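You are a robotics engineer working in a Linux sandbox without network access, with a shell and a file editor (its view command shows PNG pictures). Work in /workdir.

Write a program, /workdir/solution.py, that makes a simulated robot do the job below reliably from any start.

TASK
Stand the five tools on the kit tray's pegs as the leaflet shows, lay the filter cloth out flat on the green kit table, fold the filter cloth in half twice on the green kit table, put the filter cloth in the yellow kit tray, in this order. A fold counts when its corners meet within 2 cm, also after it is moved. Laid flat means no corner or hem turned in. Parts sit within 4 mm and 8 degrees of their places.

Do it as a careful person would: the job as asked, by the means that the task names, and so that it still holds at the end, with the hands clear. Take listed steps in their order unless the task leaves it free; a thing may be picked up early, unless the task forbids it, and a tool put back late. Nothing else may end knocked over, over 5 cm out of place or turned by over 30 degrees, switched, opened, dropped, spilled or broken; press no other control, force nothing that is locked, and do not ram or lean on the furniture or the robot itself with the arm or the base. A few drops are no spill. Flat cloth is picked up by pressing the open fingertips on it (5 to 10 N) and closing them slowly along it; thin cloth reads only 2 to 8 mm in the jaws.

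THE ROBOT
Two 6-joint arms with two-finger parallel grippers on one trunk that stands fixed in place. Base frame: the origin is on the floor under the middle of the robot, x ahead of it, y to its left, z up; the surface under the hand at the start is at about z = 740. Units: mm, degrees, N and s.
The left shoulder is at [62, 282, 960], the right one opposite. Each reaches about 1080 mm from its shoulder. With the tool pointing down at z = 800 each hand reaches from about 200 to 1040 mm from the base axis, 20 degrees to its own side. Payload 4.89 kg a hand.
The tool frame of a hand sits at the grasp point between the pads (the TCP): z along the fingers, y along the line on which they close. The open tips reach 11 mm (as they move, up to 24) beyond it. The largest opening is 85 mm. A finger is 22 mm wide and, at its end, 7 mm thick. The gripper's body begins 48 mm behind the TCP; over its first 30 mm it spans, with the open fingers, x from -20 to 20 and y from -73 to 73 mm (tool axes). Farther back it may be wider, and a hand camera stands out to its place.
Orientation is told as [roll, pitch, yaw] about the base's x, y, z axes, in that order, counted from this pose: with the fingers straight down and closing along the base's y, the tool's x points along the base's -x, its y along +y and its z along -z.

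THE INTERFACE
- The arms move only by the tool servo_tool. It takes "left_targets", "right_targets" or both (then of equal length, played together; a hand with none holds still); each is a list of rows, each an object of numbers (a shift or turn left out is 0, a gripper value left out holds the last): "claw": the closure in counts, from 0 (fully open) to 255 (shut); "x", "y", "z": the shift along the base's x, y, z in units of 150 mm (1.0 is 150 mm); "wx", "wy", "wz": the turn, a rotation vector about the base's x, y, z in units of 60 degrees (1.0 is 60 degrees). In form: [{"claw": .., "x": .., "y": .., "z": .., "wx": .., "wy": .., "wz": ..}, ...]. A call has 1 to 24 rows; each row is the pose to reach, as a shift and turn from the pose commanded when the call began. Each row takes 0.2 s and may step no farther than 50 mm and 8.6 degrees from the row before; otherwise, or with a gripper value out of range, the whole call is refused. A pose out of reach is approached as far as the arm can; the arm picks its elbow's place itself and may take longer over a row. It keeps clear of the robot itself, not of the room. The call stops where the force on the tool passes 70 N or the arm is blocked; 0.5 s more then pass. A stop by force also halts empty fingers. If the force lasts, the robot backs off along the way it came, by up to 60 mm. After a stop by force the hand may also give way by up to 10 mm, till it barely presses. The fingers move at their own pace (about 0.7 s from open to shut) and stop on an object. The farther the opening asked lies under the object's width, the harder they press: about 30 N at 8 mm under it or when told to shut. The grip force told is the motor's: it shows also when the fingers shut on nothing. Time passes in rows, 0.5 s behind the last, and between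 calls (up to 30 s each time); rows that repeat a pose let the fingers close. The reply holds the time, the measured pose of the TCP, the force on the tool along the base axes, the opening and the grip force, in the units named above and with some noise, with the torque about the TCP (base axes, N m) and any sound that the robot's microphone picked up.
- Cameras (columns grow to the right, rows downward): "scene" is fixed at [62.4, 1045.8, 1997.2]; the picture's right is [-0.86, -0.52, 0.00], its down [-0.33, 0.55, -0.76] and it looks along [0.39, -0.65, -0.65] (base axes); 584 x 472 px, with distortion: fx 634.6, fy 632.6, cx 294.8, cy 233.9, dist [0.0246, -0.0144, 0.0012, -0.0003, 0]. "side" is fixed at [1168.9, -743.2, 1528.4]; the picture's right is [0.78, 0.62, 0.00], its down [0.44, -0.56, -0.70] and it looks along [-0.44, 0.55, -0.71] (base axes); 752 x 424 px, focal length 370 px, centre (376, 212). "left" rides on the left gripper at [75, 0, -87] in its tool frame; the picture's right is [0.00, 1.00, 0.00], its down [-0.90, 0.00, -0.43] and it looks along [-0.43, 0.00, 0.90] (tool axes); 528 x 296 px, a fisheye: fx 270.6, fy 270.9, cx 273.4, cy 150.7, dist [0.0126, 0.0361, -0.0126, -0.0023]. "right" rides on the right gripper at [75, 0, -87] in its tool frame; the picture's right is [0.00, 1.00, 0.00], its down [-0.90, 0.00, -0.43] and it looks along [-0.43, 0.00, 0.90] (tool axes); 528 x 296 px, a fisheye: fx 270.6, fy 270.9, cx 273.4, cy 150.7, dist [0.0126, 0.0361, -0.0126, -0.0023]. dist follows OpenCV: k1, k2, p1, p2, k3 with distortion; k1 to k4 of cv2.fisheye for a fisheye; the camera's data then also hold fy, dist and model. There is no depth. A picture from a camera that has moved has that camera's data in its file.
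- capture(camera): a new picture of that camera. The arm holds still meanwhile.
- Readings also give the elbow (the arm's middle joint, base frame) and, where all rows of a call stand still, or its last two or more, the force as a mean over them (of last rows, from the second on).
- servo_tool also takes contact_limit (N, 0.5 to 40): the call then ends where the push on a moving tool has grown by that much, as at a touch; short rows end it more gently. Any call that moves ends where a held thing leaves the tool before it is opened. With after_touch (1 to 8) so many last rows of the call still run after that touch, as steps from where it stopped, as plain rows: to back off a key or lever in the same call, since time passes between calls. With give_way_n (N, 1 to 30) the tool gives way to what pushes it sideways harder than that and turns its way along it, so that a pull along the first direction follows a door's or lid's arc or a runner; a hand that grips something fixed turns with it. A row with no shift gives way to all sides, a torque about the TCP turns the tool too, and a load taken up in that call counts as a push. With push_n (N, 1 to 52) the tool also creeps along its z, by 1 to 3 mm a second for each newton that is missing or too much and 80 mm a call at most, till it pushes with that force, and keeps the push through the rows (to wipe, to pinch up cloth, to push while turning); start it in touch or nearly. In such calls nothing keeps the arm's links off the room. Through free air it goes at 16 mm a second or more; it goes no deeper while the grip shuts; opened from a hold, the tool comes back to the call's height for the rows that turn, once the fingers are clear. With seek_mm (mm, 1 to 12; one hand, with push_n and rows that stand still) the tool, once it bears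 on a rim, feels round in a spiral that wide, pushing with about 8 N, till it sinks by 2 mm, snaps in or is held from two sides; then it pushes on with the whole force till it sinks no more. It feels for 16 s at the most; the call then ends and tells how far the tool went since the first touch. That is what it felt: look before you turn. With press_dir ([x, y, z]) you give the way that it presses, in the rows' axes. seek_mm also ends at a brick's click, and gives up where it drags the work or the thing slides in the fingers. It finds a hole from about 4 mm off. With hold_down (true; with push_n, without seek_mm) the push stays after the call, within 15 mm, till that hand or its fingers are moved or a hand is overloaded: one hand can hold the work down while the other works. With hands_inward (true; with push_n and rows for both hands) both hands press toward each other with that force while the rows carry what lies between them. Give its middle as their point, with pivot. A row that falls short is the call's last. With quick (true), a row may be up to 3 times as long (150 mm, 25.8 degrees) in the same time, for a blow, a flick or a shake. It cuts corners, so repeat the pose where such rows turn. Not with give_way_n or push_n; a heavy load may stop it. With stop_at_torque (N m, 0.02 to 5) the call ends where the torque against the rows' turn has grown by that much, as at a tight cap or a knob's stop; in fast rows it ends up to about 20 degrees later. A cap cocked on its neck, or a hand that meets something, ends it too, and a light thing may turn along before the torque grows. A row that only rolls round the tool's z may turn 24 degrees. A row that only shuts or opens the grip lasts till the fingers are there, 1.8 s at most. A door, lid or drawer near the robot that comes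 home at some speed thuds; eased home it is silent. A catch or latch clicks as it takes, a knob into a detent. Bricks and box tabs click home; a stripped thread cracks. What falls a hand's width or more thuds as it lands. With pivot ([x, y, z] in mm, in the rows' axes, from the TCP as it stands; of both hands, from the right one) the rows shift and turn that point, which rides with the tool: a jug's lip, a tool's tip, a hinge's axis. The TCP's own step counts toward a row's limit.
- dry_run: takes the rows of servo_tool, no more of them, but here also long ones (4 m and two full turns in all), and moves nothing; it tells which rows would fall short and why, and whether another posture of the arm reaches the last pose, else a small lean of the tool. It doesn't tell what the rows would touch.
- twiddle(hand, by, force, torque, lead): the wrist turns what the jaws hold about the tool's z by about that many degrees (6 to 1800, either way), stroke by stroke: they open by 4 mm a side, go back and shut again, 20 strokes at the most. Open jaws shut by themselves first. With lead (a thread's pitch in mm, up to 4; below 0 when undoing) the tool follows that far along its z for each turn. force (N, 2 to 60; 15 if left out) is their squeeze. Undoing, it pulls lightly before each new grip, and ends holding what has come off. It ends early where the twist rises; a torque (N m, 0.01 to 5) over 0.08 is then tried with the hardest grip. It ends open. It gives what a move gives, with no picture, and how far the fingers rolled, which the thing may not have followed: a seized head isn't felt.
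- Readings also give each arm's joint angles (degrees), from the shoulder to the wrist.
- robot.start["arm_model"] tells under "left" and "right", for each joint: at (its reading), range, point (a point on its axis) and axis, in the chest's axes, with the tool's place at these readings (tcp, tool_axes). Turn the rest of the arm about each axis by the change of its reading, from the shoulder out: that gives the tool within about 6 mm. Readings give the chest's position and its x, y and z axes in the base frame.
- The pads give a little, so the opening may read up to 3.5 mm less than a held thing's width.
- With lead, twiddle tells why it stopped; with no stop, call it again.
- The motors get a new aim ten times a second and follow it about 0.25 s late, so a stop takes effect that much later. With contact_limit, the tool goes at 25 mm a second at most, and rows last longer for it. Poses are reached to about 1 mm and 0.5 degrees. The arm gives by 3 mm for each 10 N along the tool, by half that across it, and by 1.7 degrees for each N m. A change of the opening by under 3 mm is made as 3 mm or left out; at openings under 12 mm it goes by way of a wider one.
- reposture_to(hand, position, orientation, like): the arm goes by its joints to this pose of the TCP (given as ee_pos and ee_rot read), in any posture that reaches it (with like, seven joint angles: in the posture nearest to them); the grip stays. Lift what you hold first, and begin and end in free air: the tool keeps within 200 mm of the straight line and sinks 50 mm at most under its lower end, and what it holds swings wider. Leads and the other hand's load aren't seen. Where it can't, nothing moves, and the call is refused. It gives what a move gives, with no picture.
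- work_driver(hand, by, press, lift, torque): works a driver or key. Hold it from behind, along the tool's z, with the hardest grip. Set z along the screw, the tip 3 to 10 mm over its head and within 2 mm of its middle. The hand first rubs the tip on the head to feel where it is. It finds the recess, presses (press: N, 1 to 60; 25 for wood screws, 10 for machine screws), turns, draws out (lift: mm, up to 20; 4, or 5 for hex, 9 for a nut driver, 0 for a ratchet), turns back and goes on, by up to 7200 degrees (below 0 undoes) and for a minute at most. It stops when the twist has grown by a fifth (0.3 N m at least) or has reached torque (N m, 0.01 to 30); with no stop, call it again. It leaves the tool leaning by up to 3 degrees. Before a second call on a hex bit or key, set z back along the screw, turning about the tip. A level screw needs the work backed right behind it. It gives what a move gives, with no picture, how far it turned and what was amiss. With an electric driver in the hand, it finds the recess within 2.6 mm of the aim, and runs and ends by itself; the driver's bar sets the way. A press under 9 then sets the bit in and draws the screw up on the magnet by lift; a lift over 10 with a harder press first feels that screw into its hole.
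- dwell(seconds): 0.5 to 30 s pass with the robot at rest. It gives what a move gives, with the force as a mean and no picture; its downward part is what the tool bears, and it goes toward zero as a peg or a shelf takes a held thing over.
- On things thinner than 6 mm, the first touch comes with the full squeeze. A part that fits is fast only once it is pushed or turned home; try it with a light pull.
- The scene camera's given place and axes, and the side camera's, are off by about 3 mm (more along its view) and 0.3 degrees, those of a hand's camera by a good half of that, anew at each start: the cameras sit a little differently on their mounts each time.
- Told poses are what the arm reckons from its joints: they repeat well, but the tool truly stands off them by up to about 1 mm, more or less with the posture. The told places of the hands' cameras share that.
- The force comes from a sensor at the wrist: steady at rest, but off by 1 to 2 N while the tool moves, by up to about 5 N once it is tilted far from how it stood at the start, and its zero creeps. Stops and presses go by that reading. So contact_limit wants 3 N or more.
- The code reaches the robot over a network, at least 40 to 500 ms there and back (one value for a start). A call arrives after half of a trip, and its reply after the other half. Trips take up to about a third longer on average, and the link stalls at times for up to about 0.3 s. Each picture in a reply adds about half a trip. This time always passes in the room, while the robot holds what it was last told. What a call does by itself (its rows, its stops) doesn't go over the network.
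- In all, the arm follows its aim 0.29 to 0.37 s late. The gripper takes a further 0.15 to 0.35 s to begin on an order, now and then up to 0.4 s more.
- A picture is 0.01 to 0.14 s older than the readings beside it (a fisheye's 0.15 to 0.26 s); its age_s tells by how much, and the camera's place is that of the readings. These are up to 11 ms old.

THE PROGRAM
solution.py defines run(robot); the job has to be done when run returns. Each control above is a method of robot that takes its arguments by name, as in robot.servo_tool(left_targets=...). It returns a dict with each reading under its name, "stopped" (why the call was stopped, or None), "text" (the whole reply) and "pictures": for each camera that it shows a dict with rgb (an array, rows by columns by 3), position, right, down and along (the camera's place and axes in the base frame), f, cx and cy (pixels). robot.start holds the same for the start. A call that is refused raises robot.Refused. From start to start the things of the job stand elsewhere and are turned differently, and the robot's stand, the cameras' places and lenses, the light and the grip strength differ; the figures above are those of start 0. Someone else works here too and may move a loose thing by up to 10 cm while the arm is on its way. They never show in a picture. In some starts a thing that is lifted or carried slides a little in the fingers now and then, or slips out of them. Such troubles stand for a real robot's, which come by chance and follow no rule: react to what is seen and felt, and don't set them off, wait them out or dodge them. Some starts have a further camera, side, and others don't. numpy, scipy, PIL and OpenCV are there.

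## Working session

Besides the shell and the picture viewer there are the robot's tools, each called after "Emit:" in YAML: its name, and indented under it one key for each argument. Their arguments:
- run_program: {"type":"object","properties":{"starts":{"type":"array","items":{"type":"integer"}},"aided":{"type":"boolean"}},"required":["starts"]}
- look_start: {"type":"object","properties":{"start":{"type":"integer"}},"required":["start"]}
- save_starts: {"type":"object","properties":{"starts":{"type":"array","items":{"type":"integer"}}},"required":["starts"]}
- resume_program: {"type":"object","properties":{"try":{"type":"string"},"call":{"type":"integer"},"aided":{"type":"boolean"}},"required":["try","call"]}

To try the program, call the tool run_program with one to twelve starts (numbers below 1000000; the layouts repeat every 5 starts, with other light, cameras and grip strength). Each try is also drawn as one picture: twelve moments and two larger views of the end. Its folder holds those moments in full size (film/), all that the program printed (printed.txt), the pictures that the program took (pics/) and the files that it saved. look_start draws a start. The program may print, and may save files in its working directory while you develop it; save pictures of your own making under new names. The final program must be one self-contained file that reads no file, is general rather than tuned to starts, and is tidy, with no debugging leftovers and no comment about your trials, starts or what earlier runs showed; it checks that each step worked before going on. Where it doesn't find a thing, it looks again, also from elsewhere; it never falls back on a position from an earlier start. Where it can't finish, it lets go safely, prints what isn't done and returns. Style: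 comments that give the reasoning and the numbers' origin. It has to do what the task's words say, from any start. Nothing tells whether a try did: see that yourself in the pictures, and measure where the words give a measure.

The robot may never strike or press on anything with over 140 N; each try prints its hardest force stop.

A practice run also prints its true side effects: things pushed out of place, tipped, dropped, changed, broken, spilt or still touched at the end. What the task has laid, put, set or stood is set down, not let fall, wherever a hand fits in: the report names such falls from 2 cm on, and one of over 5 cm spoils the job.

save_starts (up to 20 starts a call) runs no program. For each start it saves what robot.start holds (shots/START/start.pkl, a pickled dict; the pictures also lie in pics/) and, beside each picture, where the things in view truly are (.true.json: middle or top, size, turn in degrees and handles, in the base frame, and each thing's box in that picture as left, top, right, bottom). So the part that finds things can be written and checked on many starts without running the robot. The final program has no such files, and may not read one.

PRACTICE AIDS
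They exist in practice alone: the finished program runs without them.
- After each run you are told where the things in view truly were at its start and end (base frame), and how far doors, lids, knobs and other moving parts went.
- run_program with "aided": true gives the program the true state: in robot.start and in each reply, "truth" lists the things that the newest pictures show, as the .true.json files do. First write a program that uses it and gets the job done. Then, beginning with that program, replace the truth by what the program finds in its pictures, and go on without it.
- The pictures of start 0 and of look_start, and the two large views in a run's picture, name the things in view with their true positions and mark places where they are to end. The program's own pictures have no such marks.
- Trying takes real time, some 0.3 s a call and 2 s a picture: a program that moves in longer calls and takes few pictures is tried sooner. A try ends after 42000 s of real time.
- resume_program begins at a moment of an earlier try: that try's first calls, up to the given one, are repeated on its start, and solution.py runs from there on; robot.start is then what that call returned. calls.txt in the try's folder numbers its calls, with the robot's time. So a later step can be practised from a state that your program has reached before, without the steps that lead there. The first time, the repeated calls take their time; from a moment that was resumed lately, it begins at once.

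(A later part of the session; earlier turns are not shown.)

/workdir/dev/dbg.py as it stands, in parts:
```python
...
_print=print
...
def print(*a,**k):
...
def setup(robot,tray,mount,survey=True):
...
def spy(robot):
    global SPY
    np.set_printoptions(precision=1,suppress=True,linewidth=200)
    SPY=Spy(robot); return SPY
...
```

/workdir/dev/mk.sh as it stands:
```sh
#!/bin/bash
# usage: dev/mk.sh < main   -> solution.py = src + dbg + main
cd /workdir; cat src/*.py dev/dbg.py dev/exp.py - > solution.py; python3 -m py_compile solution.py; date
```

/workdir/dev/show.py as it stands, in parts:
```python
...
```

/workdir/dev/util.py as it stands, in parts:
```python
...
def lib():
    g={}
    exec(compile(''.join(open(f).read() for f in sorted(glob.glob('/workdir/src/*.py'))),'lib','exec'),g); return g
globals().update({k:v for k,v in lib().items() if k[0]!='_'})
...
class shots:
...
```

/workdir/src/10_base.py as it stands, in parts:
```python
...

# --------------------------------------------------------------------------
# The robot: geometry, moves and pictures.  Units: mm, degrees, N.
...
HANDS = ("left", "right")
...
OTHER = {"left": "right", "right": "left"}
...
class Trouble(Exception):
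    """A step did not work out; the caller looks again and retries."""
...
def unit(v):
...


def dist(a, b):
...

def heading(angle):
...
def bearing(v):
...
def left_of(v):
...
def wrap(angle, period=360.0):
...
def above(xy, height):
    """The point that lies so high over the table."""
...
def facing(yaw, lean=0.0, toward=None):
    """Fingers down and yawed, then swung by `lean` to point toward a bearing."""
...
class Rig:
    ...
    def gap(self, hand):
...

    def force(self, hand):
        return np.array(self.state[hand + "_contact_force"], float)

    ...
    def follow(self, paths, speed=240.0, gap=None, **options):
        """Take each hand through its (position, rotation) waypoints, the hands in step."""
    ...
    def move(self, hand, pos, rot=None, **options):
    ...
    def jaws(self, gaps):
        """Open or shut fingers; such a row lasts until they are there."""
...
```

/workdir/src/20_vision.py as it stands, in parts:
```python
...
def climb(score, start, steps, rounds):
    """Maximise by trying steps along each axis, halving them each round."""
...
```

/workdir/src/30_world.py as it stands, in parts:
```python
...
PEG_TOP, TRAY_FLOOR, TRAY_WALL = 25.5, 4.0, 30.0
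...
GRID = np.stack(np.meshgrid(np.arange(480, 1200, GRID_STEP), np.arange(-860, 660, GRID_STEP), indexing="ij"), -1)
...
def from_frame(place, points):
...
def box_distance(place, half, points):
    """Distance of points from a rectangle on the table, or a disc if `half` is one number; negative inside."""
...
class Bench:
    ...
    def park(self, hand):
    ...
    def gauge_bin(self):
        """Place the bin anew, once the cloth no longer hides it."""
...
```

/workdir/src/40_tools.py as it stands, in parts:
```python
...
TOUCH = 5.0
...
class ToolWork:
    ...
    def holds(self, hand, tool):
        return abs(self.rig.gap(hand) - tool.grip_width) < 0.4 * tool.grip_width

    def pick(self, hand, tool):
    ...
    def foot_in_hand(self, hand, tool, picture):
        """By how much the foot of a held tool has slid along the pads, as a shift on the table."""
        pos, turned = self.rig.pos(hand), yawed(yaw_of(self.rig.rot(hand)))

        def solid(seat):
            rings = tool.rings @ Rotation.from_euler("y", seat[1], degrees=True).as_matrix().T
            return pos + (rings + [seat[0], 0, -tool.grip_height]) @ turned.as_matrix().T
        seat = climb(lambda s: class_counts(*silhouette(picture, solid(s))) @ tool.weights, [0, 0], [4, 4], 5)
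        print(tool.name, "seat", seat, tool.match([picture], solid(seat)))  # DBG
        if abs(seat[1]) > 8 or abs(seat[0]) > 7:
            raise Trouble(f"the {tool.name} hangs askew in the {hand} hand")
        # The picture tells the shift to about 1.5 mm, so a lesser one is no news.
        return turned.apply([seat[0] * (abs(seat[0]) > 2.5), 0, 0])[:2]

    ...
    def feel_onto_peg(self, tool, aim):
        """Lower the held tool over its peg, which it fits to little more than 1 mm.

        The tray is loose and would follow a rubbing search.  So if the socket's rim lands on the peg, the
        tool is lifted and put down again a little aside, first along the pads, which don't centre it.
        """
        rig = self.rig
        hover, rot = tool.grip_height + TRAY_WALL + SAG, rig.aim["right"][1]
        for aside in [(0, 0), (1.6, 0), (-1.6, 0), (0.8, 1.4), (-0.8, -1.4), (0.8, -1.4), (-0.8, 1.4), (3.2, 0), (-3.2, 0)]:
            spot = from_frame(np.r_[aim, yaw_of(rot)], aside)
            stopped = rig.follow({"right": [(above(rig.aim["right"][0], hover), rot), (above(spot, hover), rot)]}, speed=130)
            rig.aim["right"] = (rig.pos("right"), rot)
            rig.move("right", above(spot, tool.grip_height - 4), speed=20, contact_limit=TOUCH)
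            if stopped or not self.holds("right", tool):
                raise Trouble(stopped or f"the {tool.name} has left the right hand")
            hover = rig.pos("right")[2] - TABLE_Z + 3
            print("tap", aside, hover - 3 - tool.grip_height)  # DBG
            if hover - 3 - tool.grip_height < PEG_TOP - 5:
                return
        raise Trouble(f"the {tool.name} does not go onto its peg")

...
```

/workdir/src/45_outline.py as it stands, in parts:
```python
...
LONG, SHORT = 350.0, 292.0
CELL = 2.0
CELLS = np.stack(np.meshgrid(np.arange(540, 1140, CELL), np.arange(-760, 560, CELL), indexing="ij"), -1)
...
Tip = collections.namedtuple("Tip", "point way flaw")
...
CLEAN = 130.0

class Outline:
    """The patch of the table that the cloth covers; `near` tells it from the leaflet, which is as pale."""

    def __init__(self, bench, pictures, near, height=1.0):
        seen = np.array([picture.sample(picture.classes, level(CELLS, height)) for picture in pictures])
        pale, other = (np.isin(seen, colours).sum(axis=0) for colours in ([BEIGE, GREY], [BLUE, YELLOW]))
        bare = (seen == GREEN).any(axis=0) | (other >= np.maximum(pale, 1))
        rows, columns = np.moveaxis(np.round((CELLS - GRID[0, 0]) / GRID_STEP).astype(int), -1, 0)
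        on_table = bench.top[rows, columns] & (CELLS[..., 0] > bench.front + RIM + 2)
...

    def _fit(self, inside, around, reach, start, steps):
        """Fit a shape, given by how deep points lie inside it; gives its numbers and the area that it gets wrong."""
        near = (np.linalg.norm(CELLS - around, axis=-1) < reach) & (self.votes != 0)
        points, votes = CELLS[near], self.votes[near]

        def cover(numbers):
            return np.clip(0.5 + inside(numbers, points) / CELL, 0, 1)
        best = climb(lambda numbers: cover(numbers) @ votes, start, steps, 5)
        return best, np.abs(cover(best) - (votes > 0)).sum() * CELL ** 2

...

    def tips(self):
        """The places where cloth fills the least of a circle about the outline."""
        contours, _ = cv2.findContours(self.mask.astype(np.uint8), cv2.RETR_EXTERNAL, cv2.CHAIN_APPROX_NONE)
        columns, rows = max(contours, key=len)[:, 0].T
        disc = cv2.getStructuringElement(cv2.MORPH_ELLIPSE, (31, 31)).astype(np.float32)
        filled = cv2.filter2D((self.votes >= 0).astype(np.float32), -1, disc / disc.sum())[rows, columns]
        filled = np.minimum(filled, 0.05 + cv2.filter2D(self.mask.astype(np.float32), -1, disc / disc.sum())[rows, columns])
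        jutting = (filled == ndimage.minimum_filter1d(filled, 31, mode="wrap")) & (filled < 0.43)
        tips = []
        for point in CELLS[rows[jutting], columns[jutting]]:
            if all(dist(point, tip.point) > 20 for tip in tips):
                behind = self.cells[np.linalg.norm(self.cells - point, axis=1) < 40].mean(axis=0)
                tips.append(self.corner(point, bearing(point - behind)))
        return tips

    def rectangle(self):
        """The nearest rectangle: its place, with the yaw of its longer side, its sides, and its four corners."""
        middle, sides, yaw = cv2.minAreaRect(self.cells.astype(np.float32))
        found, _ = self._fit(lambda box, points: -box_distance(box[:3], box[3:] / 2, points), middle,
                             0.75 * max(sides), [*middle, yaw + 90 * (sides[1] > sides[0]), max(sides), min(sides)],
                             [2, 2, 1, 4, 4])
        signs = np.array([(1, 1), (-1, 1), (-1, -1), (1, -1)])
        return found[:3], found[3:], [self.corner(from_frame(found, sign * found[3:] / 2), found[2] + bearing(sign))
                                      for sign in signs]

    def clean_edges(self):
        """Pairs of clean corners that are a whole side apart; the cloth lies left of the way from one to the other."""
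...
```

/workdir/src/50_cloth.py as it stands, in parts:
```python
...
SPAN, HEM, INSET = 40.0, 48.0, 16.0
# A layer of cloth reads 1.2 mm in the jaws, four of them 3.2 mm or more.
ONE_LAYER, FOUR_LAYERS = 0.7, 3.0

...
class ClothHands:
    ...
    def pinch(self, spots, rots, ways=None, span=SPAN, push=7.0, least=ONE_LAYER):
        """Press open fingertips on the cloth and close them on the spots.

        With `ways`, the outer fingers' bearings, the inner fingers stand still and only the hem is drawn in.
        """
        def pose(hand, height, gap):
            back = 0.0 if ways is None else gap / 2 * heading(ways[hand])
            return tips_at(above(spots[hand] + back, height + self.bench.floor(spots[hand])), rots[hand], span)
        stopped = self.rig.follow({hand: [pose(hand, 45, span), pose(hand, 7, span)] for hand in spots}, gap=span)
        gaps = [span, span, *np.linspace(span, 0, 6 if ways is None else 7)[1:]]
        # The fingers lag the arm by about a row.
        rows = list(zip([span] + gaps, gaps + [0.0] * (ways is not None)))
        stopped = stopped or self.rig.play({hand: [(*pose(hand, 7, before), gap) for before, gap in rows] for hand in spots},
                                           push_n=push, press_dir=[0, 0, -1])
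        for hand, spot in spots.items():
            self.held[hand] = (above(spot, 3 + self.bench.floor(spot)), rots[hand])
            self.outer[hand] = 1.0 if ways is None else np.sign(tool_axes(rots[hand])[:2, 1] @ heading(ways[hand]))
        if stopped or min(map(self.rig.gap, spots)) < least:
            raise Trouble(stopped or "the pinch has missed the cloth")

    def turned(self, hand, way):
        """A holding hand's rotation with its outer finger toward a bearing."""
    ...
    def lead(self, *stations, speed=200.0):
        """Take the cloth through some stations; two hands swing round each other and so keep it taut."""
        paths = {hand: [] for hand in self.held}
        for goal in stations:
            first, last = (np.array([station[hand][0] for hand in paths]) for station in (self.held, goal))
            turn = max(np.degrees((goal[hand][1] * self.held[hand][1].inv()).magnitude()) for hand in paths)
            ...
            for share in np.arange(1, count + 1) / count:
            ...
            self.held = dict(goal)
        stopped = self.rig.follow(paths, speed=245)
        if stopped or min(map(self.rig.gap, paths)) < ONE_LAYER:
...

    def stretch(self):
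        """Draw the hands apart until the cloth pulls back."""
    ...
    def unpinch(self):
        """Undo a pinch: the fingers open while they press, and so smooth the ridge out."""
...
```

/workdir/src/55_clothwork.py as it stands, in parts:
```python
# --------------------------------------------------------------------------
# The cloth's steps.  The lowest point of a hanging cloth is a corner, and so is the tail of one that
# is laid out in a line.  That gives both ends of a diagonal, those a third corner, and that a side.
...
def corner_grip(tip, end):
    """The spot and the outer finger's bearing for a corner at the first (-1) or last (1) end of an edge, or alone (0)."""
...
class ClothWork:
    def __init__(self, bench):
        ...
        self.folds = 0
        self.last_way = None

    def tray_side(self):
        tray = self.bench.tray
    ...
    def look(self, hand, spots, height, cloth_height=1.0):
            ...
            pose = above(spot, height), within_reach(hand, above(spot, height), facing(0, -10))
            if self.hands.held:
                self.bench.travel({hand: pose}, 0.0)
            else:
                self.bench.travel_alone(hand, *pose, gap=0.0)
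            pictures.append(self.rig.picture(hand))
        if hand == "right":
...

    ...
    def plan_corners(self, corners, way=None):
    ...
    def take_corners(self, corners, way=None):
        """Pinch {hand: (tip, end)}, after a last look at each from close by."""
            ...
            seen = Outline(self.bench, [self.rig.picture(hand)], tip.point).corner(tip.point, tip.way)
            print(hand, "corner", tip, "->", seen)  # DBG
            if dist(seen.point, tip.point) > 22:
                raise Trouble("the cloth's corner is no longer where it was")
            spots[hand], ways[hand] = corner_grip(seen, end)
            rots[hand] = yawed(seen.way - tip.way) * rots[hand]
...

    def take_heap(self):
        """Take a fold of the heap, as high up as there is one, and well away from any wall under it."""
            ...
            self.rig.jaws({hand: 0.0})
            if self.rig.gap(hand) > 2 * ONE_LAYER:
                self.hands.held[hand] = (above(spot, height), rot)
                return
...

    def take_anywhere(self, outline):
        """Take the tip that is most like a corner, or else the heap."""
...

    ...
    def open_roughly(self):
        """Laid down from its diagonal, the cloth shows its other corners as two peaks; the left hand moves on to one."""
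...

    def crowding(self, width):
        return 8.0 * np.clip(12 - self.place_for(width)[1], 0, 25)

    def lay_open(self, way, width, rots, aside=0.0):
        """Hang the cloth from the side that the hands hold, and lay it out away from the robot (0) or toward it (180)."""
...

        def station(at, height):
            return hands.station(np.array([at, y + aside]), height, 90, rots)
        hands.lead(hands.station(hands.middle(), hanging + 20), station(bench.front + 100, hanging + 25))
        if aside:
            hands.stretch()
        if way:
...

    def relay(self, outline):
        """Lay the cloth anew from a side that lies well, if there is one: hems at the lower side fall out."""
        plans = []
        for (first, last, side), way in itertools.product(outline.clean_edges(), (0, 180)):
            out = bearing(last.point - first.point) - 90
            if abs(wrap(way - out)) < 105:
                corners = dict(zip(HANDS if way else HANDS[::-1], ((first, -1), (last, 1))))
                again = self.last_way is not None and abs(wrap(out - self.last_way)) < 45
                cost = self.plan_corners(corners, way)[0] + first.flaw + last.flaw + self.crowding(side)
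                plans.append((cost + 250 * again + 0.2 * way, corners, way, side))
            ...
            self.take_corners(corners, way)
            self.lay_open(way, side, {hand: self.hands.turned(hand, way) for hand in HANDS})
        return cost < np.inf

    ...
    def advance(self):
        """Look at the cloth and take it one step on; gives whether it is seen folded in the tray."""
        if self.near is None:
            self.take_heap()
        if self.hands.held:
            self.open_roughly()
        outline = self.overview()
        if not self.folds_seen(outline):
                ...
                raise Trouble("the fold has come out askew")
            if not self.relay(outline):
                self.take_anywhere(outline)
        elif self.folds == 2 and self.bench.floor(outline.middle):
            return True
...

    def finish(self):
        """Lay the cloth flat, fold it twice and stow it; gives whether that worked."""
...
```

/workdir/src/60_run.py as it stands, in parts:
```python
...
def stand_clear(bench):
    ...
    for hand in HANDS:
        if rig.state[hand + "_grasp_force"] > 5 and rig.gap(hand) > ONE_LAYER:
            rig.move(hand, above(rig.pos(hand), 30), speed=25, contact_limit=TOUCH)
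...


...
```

```bash
cd /workdir && python3 - <<'E'
def edit(p,*pairs):
    p='/workdir/src/'+p; s=open(p).read()
    for a,b in pairs:
        if isinstance(a,tuple): i=s.index(a[0]); j=s.index(a[1],i) if a[1] else len(s); s=s[:i]+b+s[j:]
        else:
            assert s.count(a)==1,(a,s.count(a)); s=s.replace(a,b)
    open(p,'w').write(s)
open('/workdir/dev/ed.py','w').write('''def edit(p,*pairs):
    p='/workdir/src/'+p; s=open(p).read()
    for a,b in pairs:
        if isinstance(a,tuple): i=s.index(a[0]); j=s.index(a[1],i) if a[1] else len(s); s=s[:i]+b+s[j:]
        else:
            assert s.count(a)==1,(a,s.count(a)); s=s.replace(a,b)
    open(p,'w').write(s)
''')
edit('40_tools.py',
('''        return abs(self.rig.gap(hand) - tool.grip_width) < 0.4 * tool.grip_width
''','''        return abs(self.rig.gap(hand) - tool.grip_width) < 0.4 * tool.grip_width and self.rig.squeeze(hand) > 1
'''),
("if abs(seat[1]) > 8 or","if abs(seat[1]) > 12 or"),
('''            rig.move("right", above(spot, tool.grip_height - 4), speed=20, contact_limit=TOUCH)
''','''            gap = rig.gap("right")
            rig.move("right", above(spot, tool.grip_height - 4), speed=20, contact_limit=TOUCH)
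'''),
('''            if hover - 3 - tool.grip_height < PEG_TOP - 5:
                return
''','''            # A rubber socket rubs on the peg, which rounds it and so spreads the jaws.
            if hover - 3 - tool.grip_height < PEG_TOP - 5 or tool.soft and rig.gap("right") > gap + 1:
                if tool.soft:
                    rig.move("right", above(spot, tool.grip_height + TRAY_FLOOR), speed=20, contact_limit=4 * TOUCH)
                return
'''))
edit('10_base.py',('''    def force(self, hand):''','''    def squeeze(self, hand):
        return float(self.state[hand + "_grasp_force"])

    def force(self, hand):'''))
edit('60_run.py',('rig.state[hand + "_grasp_force"] > 5','rig.squeeze(hand) > 1'))
edit('45_outline.py',
(("    def _fit(","    def tips("),'''    def _fit(self, inside, window, start, steps):
        """Fit a shape, given by how deep points lie inside it; gives its numbers and the area that it gets wrong."""
        near = window & (self.votes != 0)
        points, votes = CELLS[near], self.votes[near]

        def cover(numbers):
            return np.clip(0.5 + inside(numbers, points) / CELL, 0, 1)
        best = climb(lambda numbers: cover(numbers) @ votes, start, steps, 5)
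        return best, np.abs(cover(best) - (votes > 0)).sum() * CELL ** 2

    def corner(self, point, way, steps=(4, 4, 8)):
        """The right-angled corner that fits best near a guess."""
        def inside(tip, points):
            return ((tip[:2] - points) @ np.array([heading(tip[2] - 45), heading(tip[2] + 45)]).T).min(axis=-1)
        tip, flaw = self._fit(inside, box_distance(point - 14 * heading(way), 38.0, CELLS) < 0, [*point, way], steps)
        # A tip that is cut off is the plainest sign of a turned-in corner, so it counts twice.
        return Tip(tip[:2], tip[2], flaw + np.linalg.norm(self.cells - tip[:2], axis=1).min() ** 2)

'''),
(("        found, _ = self._fit(lambda box",None),'''        found, _ = self._fit(inside_box, box_distance(middle, 0.75 * max(sides), CELLS) < 0,
                             [*middle, yaw + 90 * (sides[1] > sides[0]), max(sides), min(sides)], [2, 2, 1, 4, 4])
        return found[:3], found[3:], self._corners_of(found, [(1, 1), (-1, 1), (-1, -1), (1, -1)])

    def _corners_of(self, box, signs):
        """A clean corner is fitted for itself; a turned-in one is put where the box has it."""
        guesses = [(from_frame(box, sign * box[3:] / 2), box[2] + bearing(sign)) for sign in signs]
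        return [tip if tip.flaw < 1.5 * CLEAN and dist(tip.point, guess[0]) < 14 else self.corner(*guess, steps=(0, 0, 0))
                for guess, tip in zip(guesses, itertools.starmap(self.corner, guesses))]

    def sides(self):
        """The straight stretches that are as long as a side: first and last corner, that side's length, and a flaw.

        The cloth lies to the left of the way from the first corner to the last.
        """
        depth, seen = 60.0, []
        for first, last in itertools.permutations(self.tips(), 2):
            span = last.point - first.point
            middle = (first.point + last.point) / 2 + depth / 2 * left_of(unit(span))
            strip = np.r_[middle, bearing(span), np.linalg.norm(span), depth]
            if not SHORT - 70 < strip[3] < LONG + 15 or self.mask[inside_box(strip, CELLS) > 0].mean() < 0.75:
                continue
            window = box_distance(np.r_[from_frame(strip, (0, -35)), strip[2]], strip[3:] / 2 + (60, 20), CELLS) < 0
            strip, flaw = self._fit(inside_box, window, strip, [4, 4, 2, 8, 0])
            length = min((LONG, SHORT), key=lambda side: abs(side - 12 - strip[3]))
            if flaw < 2200 and -30 < strip[3] - length < 10 and all(dist(strip[:2], other) > 40 for other in seen):
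                seen.append(strip[:2])
                yield *self._corners_of(strip, [(-1, -1), (1, -1)]), length, flaw
'''),
('''class Outline:''','''def inside_box(box, points):
    """How deep points lie in a rectangle (x, y, yaw, length, width)."""
    return -box_distance(box[:3], box[3:] / 2, points)


class Outline:'''))
edit('50_cloth.py',
("stopped = self.rig.follow(paths, speed=245)","stopped = self.rig.follow(paths, speed=245, gap=0.0)"),
('''# A layer of cloth reads 1.2 mm in the jaws, four of them 3.2 mm or more.
ONE_LAYER, FOUR_LAYERS = 0.7, 3.0''','''# A pinch of single cloth reads 1.2 to 1.6 mm in the jaws, of doubled cloth 2.1 or more; the folded cloth reads 4.
SINGLE, DOUBLED, FOURFOLD = 0.7, 1.9, 3.0'''),
('''        for hand, spot in spots.items():
            self.held[hand] = (above(spot, 3''','''        if not stopped and min(map(self.rig.squeeze, spots)) < 20:
            self.rig.jaws({hand: 0.0 for hand in spots})
        for hand, spot in spots.items():
            self.held[hand] = (above(spot, 3'''))
edit('55_clothwork.py',
(("# The cloth's steps.","# ----------"),'''# The cloth's steps.  Drawn in over the table's edge, a hanging cloth is combed out.  Held anywhere it
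# then shows a corner, held by that corner it shows a side, and held by that side it comes to lie flat.
'''),
(("    def take_anywhere(","    def crowding("),'''    def take_corner(self, outline):
        """Take a corner with one hand; gives whether one was found.  A fold looks like a corner, but is doubled."""
        plans = [(tip.flaw + self.plan_corners({hand: (tip, 0)}, 0)[0], hand, tip)
                 for tip in outline.tips() for hand in HANDS if tip.flaw < 8 * CLEAN and self.on_table(tip, 0)]
        tried = []
        for cost, hand, tip in sorted(plans, key=lambda plan: plan[0]):
            if cost < np.inf and len(tried) < 2 and not any(tip is other for other in tried):
                tried.append(tip)
                self.bench.park(OTHER[hand])
                self.take_corners({hand: (tip, 0)}, 0)
                if self.rig.gap(hand) < DOUBLED or self.last_hold != "corner" and len(tried) == 2:
                    return True
                self.hands.unpinch()
        return False

    def on_table(self, tip, end):
        """Whether the outer finger would stand on the table, and not over its edge."""
        spot, way = corner_grip(tip, end)
        return min(spot[0], (spot + SPAN * heading(way))[0]) > self.bench.front + 8

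    # ---- opening it ----

    def draw_in(self, end, way, rot):
        """The one holding hand lets the cloth hang before the table and draws it in toward a bearing."""
        bench, hands = self.bench, self.hands
        hand, = hands.held

        def station(x, height):
            return hands.station(end + heading(way) * (x - end[0]) / heading(way)[0], height, rots={hand: rot})
        # The hanging cloth flares out by up to 130 mm.
        hands.lead(hands.station(hands.middle(), 330), station(bench.front - 130, 330), station(bench.front - 130, 50))
        hands.lead(station(bench.front, 35), station(end[0] - 40, 35), station(end[0], 5), speed=150)
        hands.unpinch()
        self.near, self.last_way = end - 130 * heading(way), None

    def draw_heap(self):
        """Drawn in at a slant, the cloth has room for its whole length."""
        self.take_heap()
        hand, = self.hands.held
        self.last_hold = "heap"
        self.draw_in(np.array([900.0, self.tray_side() + 180]), -32, facing(0))
        self.bench.gauge_bin()

    def draw_corner(self):
        """Held by a corner, the cloth spreads like a kite, 224 mm to either side."""
        hand, = self.hands.held
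        self.last_hold = "corner"
        self.draw_in(np.array([870.0, self.tray_side() + 235]), 0, self.hands.turned(hand, 0))

'''),
("def lay_open(self, way, width, rots, aside=0.0):","def lay_open(self, way, width):"),
("np.array([at, y + aside]), height, 90, rots)","np.array([at, y]), height, 90, {hand: hands.turned(hand, way) for hand in HANDS})"),
('''        if aside:
            hands.stretch()''','''        if dist(hands.held["left"][0], hands.held["right"][0]) < width - 2 * INSET - 6:
            hands.stretch()'''),
("for (first, last, side), way in itertools.product(outline.clean_edges(), (0, 180)):","for (first, last, side, flaw), way in itertools.product(outline.sides(), (0, 180)):"),
("            if abs(wrap(way - out)) < 105:","            if abs(wrap(way - out)) < 105 and self.on_table(first, -1) and self.on_table(last, 1):"),
("+ first.flaw + last.flaw + self.crowding(side)","+ first.flaw + last.flaw + 0.3 * flaw + self.crowding(side)"),
("self.lay_open(way, side, {hand: self.hands.turned(hand, way) for hand in HANDS})","self.last_hold = \"side\"\n            self.lay_open(way, side)"),
("        self.last_way = None\n","        self.last_way = None\n        self.last_hold = None\n"),
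('''        if self.near is None:
            self.take_heap()
        if self.hands.held:
            self.open_roughly()
''','''        if self.hands.held:
            self.draw_corner()
        elif self.last_hold is None:
            self.draw_heap()
'''),
('''            if not self.relay(outline):
                self.take_anywhere(outline)
''','''            if not self.relay(outline) and not self.take_corner(outline):
                self.draw_heap()
'''),
("self.hands.held[hand] = (above(spot, height), rot)","self.hands.held[hand], self.hands.outer[hand] = (above(spot, height), rot), 1.0"),
('print(hand, "corner", tip, "->", seen)','print(hand, "corner", tip.point, int(tip.way), int(tip.flaw), "->", seen.point, int(seen.way), int(seen.flaw))'),
('''            if dist(seen.point, tip.point) > 22:
                raise Trouble("the cloth's corner is no longer where it was")
''','''            if dist(seen.point, tip.point) > 30:
                raise Trouble("the cloth's corner is no longer where it was")
            if end and seen.flaw > 1.5 * CLEAN:
                seen = tip
'''),
("if self.rig.gap(hand) > 2 * ONE_LAYER:","if self.rig.gap(hand) > ONE_LAYER:"),
)
E
sed -i 's/ONE_LAYER/SINGLE/g; s/FOUR_LAYERS/FOURFOLD/g' src/*.py
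cat > tmp/t4.py <<'E'
import sys; sys.path.insert(0,'/workdir/dev')
from util import *
import time
class B: front=599.; top=(GRID[...,0]>603)&(GRID[...,1]>-736)&(GRID[...,1]<536)
for run,ii,near in ((14,[2],(780,-140)),(27,[26],(700,100)),(27,[28],(700,-100)),(27,[30],(700,100)),(27,[34],(700,100)),(27,[40,41],(700,100))):
    S=shots(run); t=time.time(); o=Outline(B(),[S[i] for i in ii],near,1)
    print(ii,'tips',[(c.point,int(c.way),int(c.flaw)) for c in o.tips()])
    print('   ',[(a.point,int(a.flaw),b.point,int(b.flaw),l,int(f)) for a,b,l,f in o.sides()],round(time.time()-t,1))
E
python3 tmp/t4.py | sed 's/array//g'
```

```text
[2] tips [(([ 612.8, -297.2]), -132, 24), (([ 961.5, -281.5]), -44, 144), (([951.5,  54. ]), 44, 2379), (([948.8,  27.8]), 47, 526), (([613.8,  -1.5]), 138, 41)]
    [(([ 611.1, -297.3]), 30, ([ 962.9, -283. ]), 166, 350.0, 210), (([ 963.4, -322.5]), 2564, ([949. ,  12.8]), 97, 350.0, 231), (([950.1,  10.6]), 72, ([616.3,  -1.6]), 24, 350.0, 227), (([606.9,  -1.8]), 137, ([ 608.4, -297.5]), 53, 292.0, 46)] 0.8
[26] tips [(([587.2,  76. ]), -129, 429), (([691.5,   9.5]), -101, 67), (([754.5,  45. ]), -28, 406), (([788.2, 253.2]), -15, 669), (([807.5, 308.5]), -13, 161), (([768. , 397.8]), 73, 232), (([674.8, 349.8]), 124, 376)]
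    [(([679.8, 349.2]), 175, ([579.5,  94.2]), 750, 292.0, 341)] 1.2
[28] tips [(([591.,   4.]), -157, 364), (([ 633.5, -212.5]), -163, 593), (([ 685. , -278.2]), -115, 115), (([ 835.2, -230.8]), -33, 74), (([749.5,  72.2]), 39, 716), (([687.5, 102.2]), 96, 241), (([591. ,  38.5]), 162, 278)]
    [(([ 835.6, -230.4]), 71, ([737.2,  78.6]), 732, 350.0, 928)] 1.4
[30] tips [(([659.5,  -6.8]), -126, 64), (([760.5,  -7.5]), -59, 691), (([839. ,  39.8]), -28, 76), (([759., 363.]), 51, 92), (([732.2, 365.5]), 47, 159), (([638.5, 358.8]), 139, 473)]
    [(([838.5,  39.3]), 66, ([758.2, 363.2]), 83, 350.0, 484)] 0.6
[34] tips [(([588.8,  14. ]), -156, 401), (([670.5, -28.5]), -88, 487), (([893.2, 129.2]), 0, 140), (([741., 357.]), 66, 445), (([712.5, 374.8]), 85, 321), (([585.8, 253.5]), 163, 591)]
    [(([663.7, -30.1]), 679, ([893.6, 122. ]), 125, 292.0, 792), (([893.5, 122.2]), 122, ([735. , 354.3]), 338, 292.0, 576)] 1.2
[40, 41] tips [(([614.5, -17. ]), -138, 510), (([683., -30.]), -65, 545), (([873.5, 103. ]), -13, 332), (([870.8, 165.5]), 0, 693), (([690. , 368.2]), 111, 141)]
    [(([632.6, -28.8]), 555, ([881.1,  95.6]), 789, 292.0, 1748), (([876.9, 144.7]), 866, ([714.8, 370.1]), 501, 292.0, 811)] 0.9
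```

```bash
cd /workdir && sed -i 's/^    global SPY$/    global SPY,T0; T0=time.time()/' dev/dbg.py && dev/mk.sh <<E
LIMIT=1500
def run(robot):
    rig,bench=setup(robot,(805.6,-425.4,0.1),$(cat tmp/m5))
    _print(ClothWork(bench).finish())
E
```

```text
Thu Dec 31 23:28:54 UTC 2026
```

Emit:
resume_program:
  try: "runs/027_start5"
  call: 181
  aided: true

```text
start 5: the program crashed; ended at 631 s after 118 calls; force stops 0; side effects: wk cloth is still touched; picture: runs/028_start5/film.png
truly, at the start (base frame, mm): crevice tool middle [763.0, 327.0, 807.0], turned -56.0 degrees; blower cone middle [661.0, 285.0, 792.0], turned -100.0 degrees; dusting brush middle [749.0, 252.0, 778.0], turned -87.0 degrees; stepped adaptor middle [661.0, 145.0, 781.0], turned -68.0 degrees; upholstery tool middle [760.0, 167.0, 777.0], turned -64.0 degrees; filter cloth middle [940.0, 253.0, 772.0], its own corners [[887.0, 219.0, 749.0], [941.0, 145.0, 749.0], [999.0, 251.0, 765.0], [958.0, 372.0, 774.0]], 19% lying open; green kit table top [965.0, -100.0, 740.0], turned -90.0 degrees; yellow kit tray top [762.0, -425.0, 744.0], turned -90.0 degrees
truly, at the end (base frame, mm): crevice tool middle [921.0, -399.0, 811.0], turned -84.0 degrees; blower cone middle [924.0, -443.0, 796.0], turned -90.0 degrees; dusting brush middle [929.0, -497.0, 782.0], turned -6.0 degrees; stepped adaptor middle [702.0, -173.0, 758.0], turned 132.0 degrees; upholstery tool middle [760.0, 167.0, 777.0], turned -64.0 degrees; filter cloth middle [757.0, -167.0, 746.0], its own corners [[898.0, -20.0, 741.0], [612.0, -41.0, 741.0], [609.0, -335.0, 741.0], [905.0, -330.0, 741.0]], 88% lying open; green kit table top [965.0, -100.0, 740.0], turned -90.0 degrees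; yellow kit tray top [774.0, -512.0, 744.0], turned -85.0 degrees; cloth bin middle [963.0, 254.0, 762.0], turned -80.0 degrees; tool kit leaflet middle [1130.0, -370.0, 873.0], turned -94.0 degrees
Traceback (most recent call last):
  File "solution.py", line 1961, in run
    _print(ClothWork(bench).finish())
           ~~~~~~~~~~~~~~~~~~~~~~~^^
  File "solution.py", line 1822, in finish
    if self.advance():
       ~~~~~~~~~~~~^^
  File "solution.py", line 1806, in advance
    if not self.relay(outline) and not self.take_corner(outline):
           ~~~~~~~~~~^^^^^^^^^
  File "solution.py", line 1700, in relay
    self.lay_open(way, side)
    ~~~~~~~~~~~~~^^^^^^^^^^^
  File "solution.py", line 1667, in lay_open
    hands.lead(hands.station(hands.middle(), hanging + 20), station(bench.front + 100, hanging + 25))
    ~~~~~~~~~~^^^^^^^^^^^^^^^^^^^^^^^^^^^^^^^^^^^^^^^^^^^^^^^^^^^^^^^^^^^^^^^^^^^^^^^^^^^^^^^^^^^^^^^
  File "solution.py", line 1401, in lead
    stopped = self.rig.follow(paths, speed=245, gap=0.0)
  File "solution.py", line 217, in follow
    return self.play(rows, **options)
           ~~~~~~~~~^^^^^^^^^^^^^^^^^
  File "solution.py", line 186, in play
    self.state = self.robot.servo_tool(**targets, **options)
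                 ~~~~~~~~~~~~~~~~~~~~~^^^^^^^^^^^^^^^^^^^^^^
  File "solution.py", line 1878, in servo_tool
    if time.time()-T0>LIMIT: raise SystemError('dev time limit')
                             ^^^^^^^^^^^^^^^^^^^^^^^^^^^^^^^^^^^
SystemError: dev time limit
```

```bash
cd /workdir && cat > dev/cl.sh <<'E'
#!/bin/bash
# cloth log, short: cl.sh run [start]
cat /workdir/runs/$(printf %03d $1)_start${2:-*}/log.txt | grep -v -E "look_over|look<overview [LR] |park<|rise<|PIC.*(take_corners|gauge_bin)|[0-9] take_corners<|gauge_bin<" | sed 's/array//g; s/ F\[[^]]*\]//g' | cut -c1-${W:-170}
E
chmod +x dev/cl.sh; dev/cl.sh 28 | tail -70
```

```text
19 t413/224 unpinch<draw_in L [891.5,-157.7,29.6] [-19,-24,4] g44.5/0
26 PIC 10 right look<overview [[575,-125,1],[628,-178,1],[962,-100,1],[756,-92,1]] 0.4 31.0
28 PIC 11 right look<overview [[575,-125,1],[628,-178,1],[962,-100,1],[756,-92,1]] 0.4 31.0
# folds 0 excess [ -62.4 -158.3] fill 0.976 flaws [3000, 1422, 98, 624] [ 769.  -135.5    4. ]
# edges []
# right corner [ 628.2 -210.2] -139 71 -> [ 628.  -213.2] -138 101
31 t434/285 pinch<take_corners R [654.5,-189.5,29.8] [0,0,-48] g38.0/0
32 t438/308 pinch<take_corners R [669.6,-176.9,26.6] [0,0,-48] g3.1/8
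33 t439/319 jaws<pinch R [669.6,-176.9,26.6] [0,0,-48] g3.1/8
34 t442/345 unpinch<take_corner R [653.0,-190.5,24.3] [0,0,-48] g43.7/1
# right corner [ 928.8 -177.5] -29 102 -> [ 949.2 -152. ] -19 50
# filter cloth: the cloth's corner is no longer where it was
45 PIC 18 right look<overview [[573,-128,1],[631,-164,1],[960,-102,1],[752,-94,1]] 0.4 31.0
47 PIC 19 right look<overview [[573,-128,1],[631,-164,1],[960,-102,1],[752,-94,1]] 0.4 31.0
# folds 0 excess [ -93.3 -157.8] fill 0.989 flaws [2533, 1159, 66, 246] [ 757.4 -135.1    2.4]
# edges [(290, [([ 633.1, -207.2]), ([ 892.7, -190.1])], 0, 292.0), (276, [([ 633.1, -207.2]), ([ 892.7, -190.1])], 180, 292.0), (5957, [([ 954.1, -129.3]), ([703.2, -43.
# left corner [ 633.1 -207.2] -134 64 -> [ 629.3 -206.9] -134 65
# right corner [ 892.7 -190.1] -35 37 -> [ 917.2 -180.1] -36 174
51 t472/432 pinch<take_corners L [644.8,-177.0,29.3] [0,0,1] g40.3/0 R [897.2,-155.4,28.9] [0,0,9] g39.5/0
52 t476/472 pinch<take_corners L [644.9,-156.7,25.6] [0,0,1] g2.9/8 R [895.1,-136.5,27.4] [0,0,9] g3.1/17
53 t477/486 jaws<pinch L [644.9,-156.7,25.6] [0,0,1] g2.9/7 R [895.1,-136.5,27.4] [0,0,9] g3.1/17
54 t483/545 lead<lay_open L [703.2,-60.0,348.2] [0,0,-90] g2.9/7 R [702.0,-309.7,347.1] [0,0,-90] g3.1/17
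55 t484/564 stretch<lay_open L [703.2,-51.3,347.5] [0,0,-90] g2.9/7 R [702.4,-318.6,346.6] [0,1,-90] g3.1/17 stopped in row 5 (left hand): TOUCH
56 t488/596 lead<touch_down L [1002.0,-46.0,351.6] [51,-21,-100] g2.9/6 R [1008.9,-317.1,353.6] [26,3,-90] g3.1/17
57 t492/646 lead<touch_down L [665.6,-53.8,29.2] [0,0,-90] g2.9/8 R [665.1,-316.7,29.7] [0,0,-90] g3.1/16
58 t495/691 unpinch<lay_open L [643.4,-54.1,23.9] [0,0,-90] g43.9/0 R [643.8,-316.5,23.9] [0,0,-90] g44.5/1
62 PIC 22 right look<overview [[870,-73,1],[721,-48,1],[710,-385,1],[846,-315,1]] 0.59 46.0
64 PIC 23 right look<overview [[870,-73,1],[721,-48,1],[710,-385,1],[846,-315,1]] 0.59 46.0
# folds 0 excess [-43.3 -99.1] fill 1.024 flaws [79, 1104, 3459, 741] [ 747.6 -212.    85.8]
# edges [(1457, [([ 819.5, -336.8]), ([871.6, -74.7])], 0, 292.0), (961, [([649.3, -46.4]), ([ 640.9, -394.3])], 180, 350.0)]
# left corner [649.3 -46.4] -225 50 -> [649.3 -42.9] -225 67
# right corner [ 640.9 -394.3] -130 102 -> [ 641.1 -401. ] -134 190
68 t517/778 pinch<take_corners L [677.0,-59.2,28.8] [0,0,-91] g39.5/0 R [670.3,-378.9,48.4] [2,-13,-90] g44.5/24
# filter cloth: the right hand fell short
69 t518/789 jaws<release L [676.1,-59.1,28.4] [0,0,-91] g54.9/0
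71 t521/805 lead<draw_in R [670.6,-378.7,108.4] [2,-13,-90] g0.0/34 stopped in row 3 (right hand): the held thing left the tool
# filter cloth: stopped in row 3 (right hand): the held thing left the tool; the commanded pose is now the measured one
72 t524/811 jaws<release R [669.7,-379.4,108.8] [2,-13,-90] g54.9/0
81 PIC 30 right look<overview [[870,-73,1],[721,-48,1],[710,-385,1],[846,-315,1]] 0.59 46.0
83 PIC 31 right look<overview [[870,-73,1],[721,-48,1],[710,-385,1],[846,-315,1]] 0.59 46.0
# folds 0 excess [-43.4 -99.6] fill 1.023 flaws [1030, 1071, 3512, 632] [ 749.4 -212.2   85.5]
# edges [(1288, [([ 822.2, -336.8]), ([870.8, -74.7])], 0, 292.0), (1025, [([649.5, -45. ]), ([ 643.8, -395.8])], 180, 350.0)]
# left corner [649.5 -45. ] -225 78 -> [649.2 -43. ] -225 69
# right corner [ 643.8 -395.8] -128 129 -> [ 641.3 -399.3] -130 163
87 t550/899 pinch<take_corners L [676.2,-59.4,27.9] [0,0,-90] g40.3/0 R [667.5,-379.2,32.3] [0,-8,-86] g39.5/0
88 t554/956 pinch<take_corners L [696.2,-60.2,26.1] [0,0,-91] g4.4/42 R [687.0,-377.2,27.8] [0,-8,-86] g6.8/24
89 t557/995 lead<lay_open L [703.3,4.4,289.1] [0,0,-90] g4.4/41 R [703.5,-313.8,290.7] [0,-8,-90] g6.0/20
90 t559/1021 lead<touch_down L [951.8,8.2,295.4] [26,-11,-92] g4.4/41 R [956.3,-313.8,295.7] [12,-6,-91] g6.0/20
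91 t563/1062 lead<touch_down L [665.6,4.0,28.8] [0,0,-90] g3.9/40 R [665.3,-312.9,30.3] [0,-8,-90] g6.5/21
92 t566/1093 unpinch<lay_open L [643.8,3.5,24.1] [0,0,-90] g43.9/0 R [643.4,-312.8,25.2] [0,-8,-90] g44.7/1
96 PIC 34 right look<overview [[840,29,1],[691,15,1],[705,-319,1],[839,-326,1]] 0.66 55.0
98 PIC 35 right look<overview [[840,29,1],[691,15,1],[705,-319,1],[839,-326,1]] 0.66 55.0
# folds 0 excess [-12.4 -86.8] fill 1.000 flaws [734, 838, 940, 74] [ 746.9 -152.    91.6]
# edges [(632, [([ 841., -327.]), ([843. ,  26.8])], 0, 350.0)]
# right corner [ 841. -327.] -45 106 -> [ 840.3 -328.3] -49 69
# left corner [843.   26.8] 44 110 -> [840.5  30.5] 50 45
102 t587/1171 pinch<take_corners L [814.3,12.3,28.7] [0,0,-85] g40.0/0 R [813.2,-310.3,27.7] [0,0,-94] g40.3/0
103 t590/1200 pinch<take_corners L [794.0,9.9,25.0] [0,0,-85] g2.1/41 R [794.4,-309.1,25.6] [0,0,-94] g2.3/41
104 t593/1236 lead<lay_open L [703.9,3.1,289.1] [0,0,-90] g2.1/41 R [703.3,-315.7,289.6] [0,0,-90] g2.3/41
105 t598/1288 lead<lay_open L [860.3,3.5,28.6] [0,0,-90] g2.1/40 R [859.9,-315.3,27.8] [0,0,-90] g2.3/41
106 t601/1324 unpinch<lay_open L [881.8,3.8,22.8] [0,0,-90] g44.5/0 R [881.6,-315.3,24.0] [0,0,-90] g43.7/0
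110 PIC 38 right look<overview [[893,16,1],[608,-7,1],[609,-335,1],[905,-331,1]] 0.93 42.0
112 PIC 39 right look<overview [[893,16,1],[608,-7,1],[609,-335,1],[905,-331,1]] 0.93 42.0
# folds 0 excess [-9.8 -6. ] fill 0.988 flaws [58, 49, 64, 125] [ 757.8 -164.7   91.7]
# edges [(517, [([ 907.6, -332.1]), ([892.4,  17.7])], 0, 350.0), (289, [([891.4,  18.3]), ([607.1,  -7.6])], 0, 292.0), (329, [([891.4,  18.3]), ([607.1,  -7.6])], 180, 
# right corner [891.4  18.3] -310 129 -> [893.4  16.3] -312 87
# left corner [607.1  -7.6] -219 55 -> [606.6  -5.6] -219 54
116 t621/1405 pinch<take_corners L [625.7,-31.9,28.2] [0,0,6] g39.5/0 R [879.1,-13.9,28.8] [0,0,3] g40.0/0
117 t629/1487 pinch<take_corners L [628.2,-52.6,25.1] [0,0,6] g2.9/10 R [880.5,-32.6,25.8] [0,0,3] g2.3/16
118 t630/1500 jaws<pinch L [628.2,-52.5,25.1] [0,0,6] g2.9/10 R [880.5,-32.5,25.8] [0,0,3] g2.3/16
```

```bash
cd /workdir && dev/cl.sh 28 | head -8; python3 dev/show.py 28 - 10,11,22,34,38,39 3 440
```

```text
13 t392/65 take_heap<draw_heap L [918.8,296.9,124.6] [0,0,-8] g52.0/0 R [600.1,-519.6,250.4] [0,0,0] g52.5/0
14 t396/82 take_heap<draw_heap L [917.7,298.3,64.2] [0,0,-8] g52.0/0
15 t398/95 jaws<take_heap L [917.7,298.3,64.2] [0,0,-8] g2.1/41
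16 t403/140 lead<draw_in L [468.6,82.6,249.2] [0,0,0] g2.1/41
17 t405/156 lead<draw_in L [469.2,82.3,74.2] [0,0,0] g2.1/41
18 t410/201 lead<draw_in L [890.5,-179.6,32.9] [-19,-24,4] g2.1/41
19 t413/224 unpinch<draw_in L [891.5,-157.7,29.6] [-19,-24,4] g44.5/0
26 PIC 10 right look<overview [[575,-125,1],[628,-178,1],[962,-100,1],[756,-92,1]] 0.4 31.0
```

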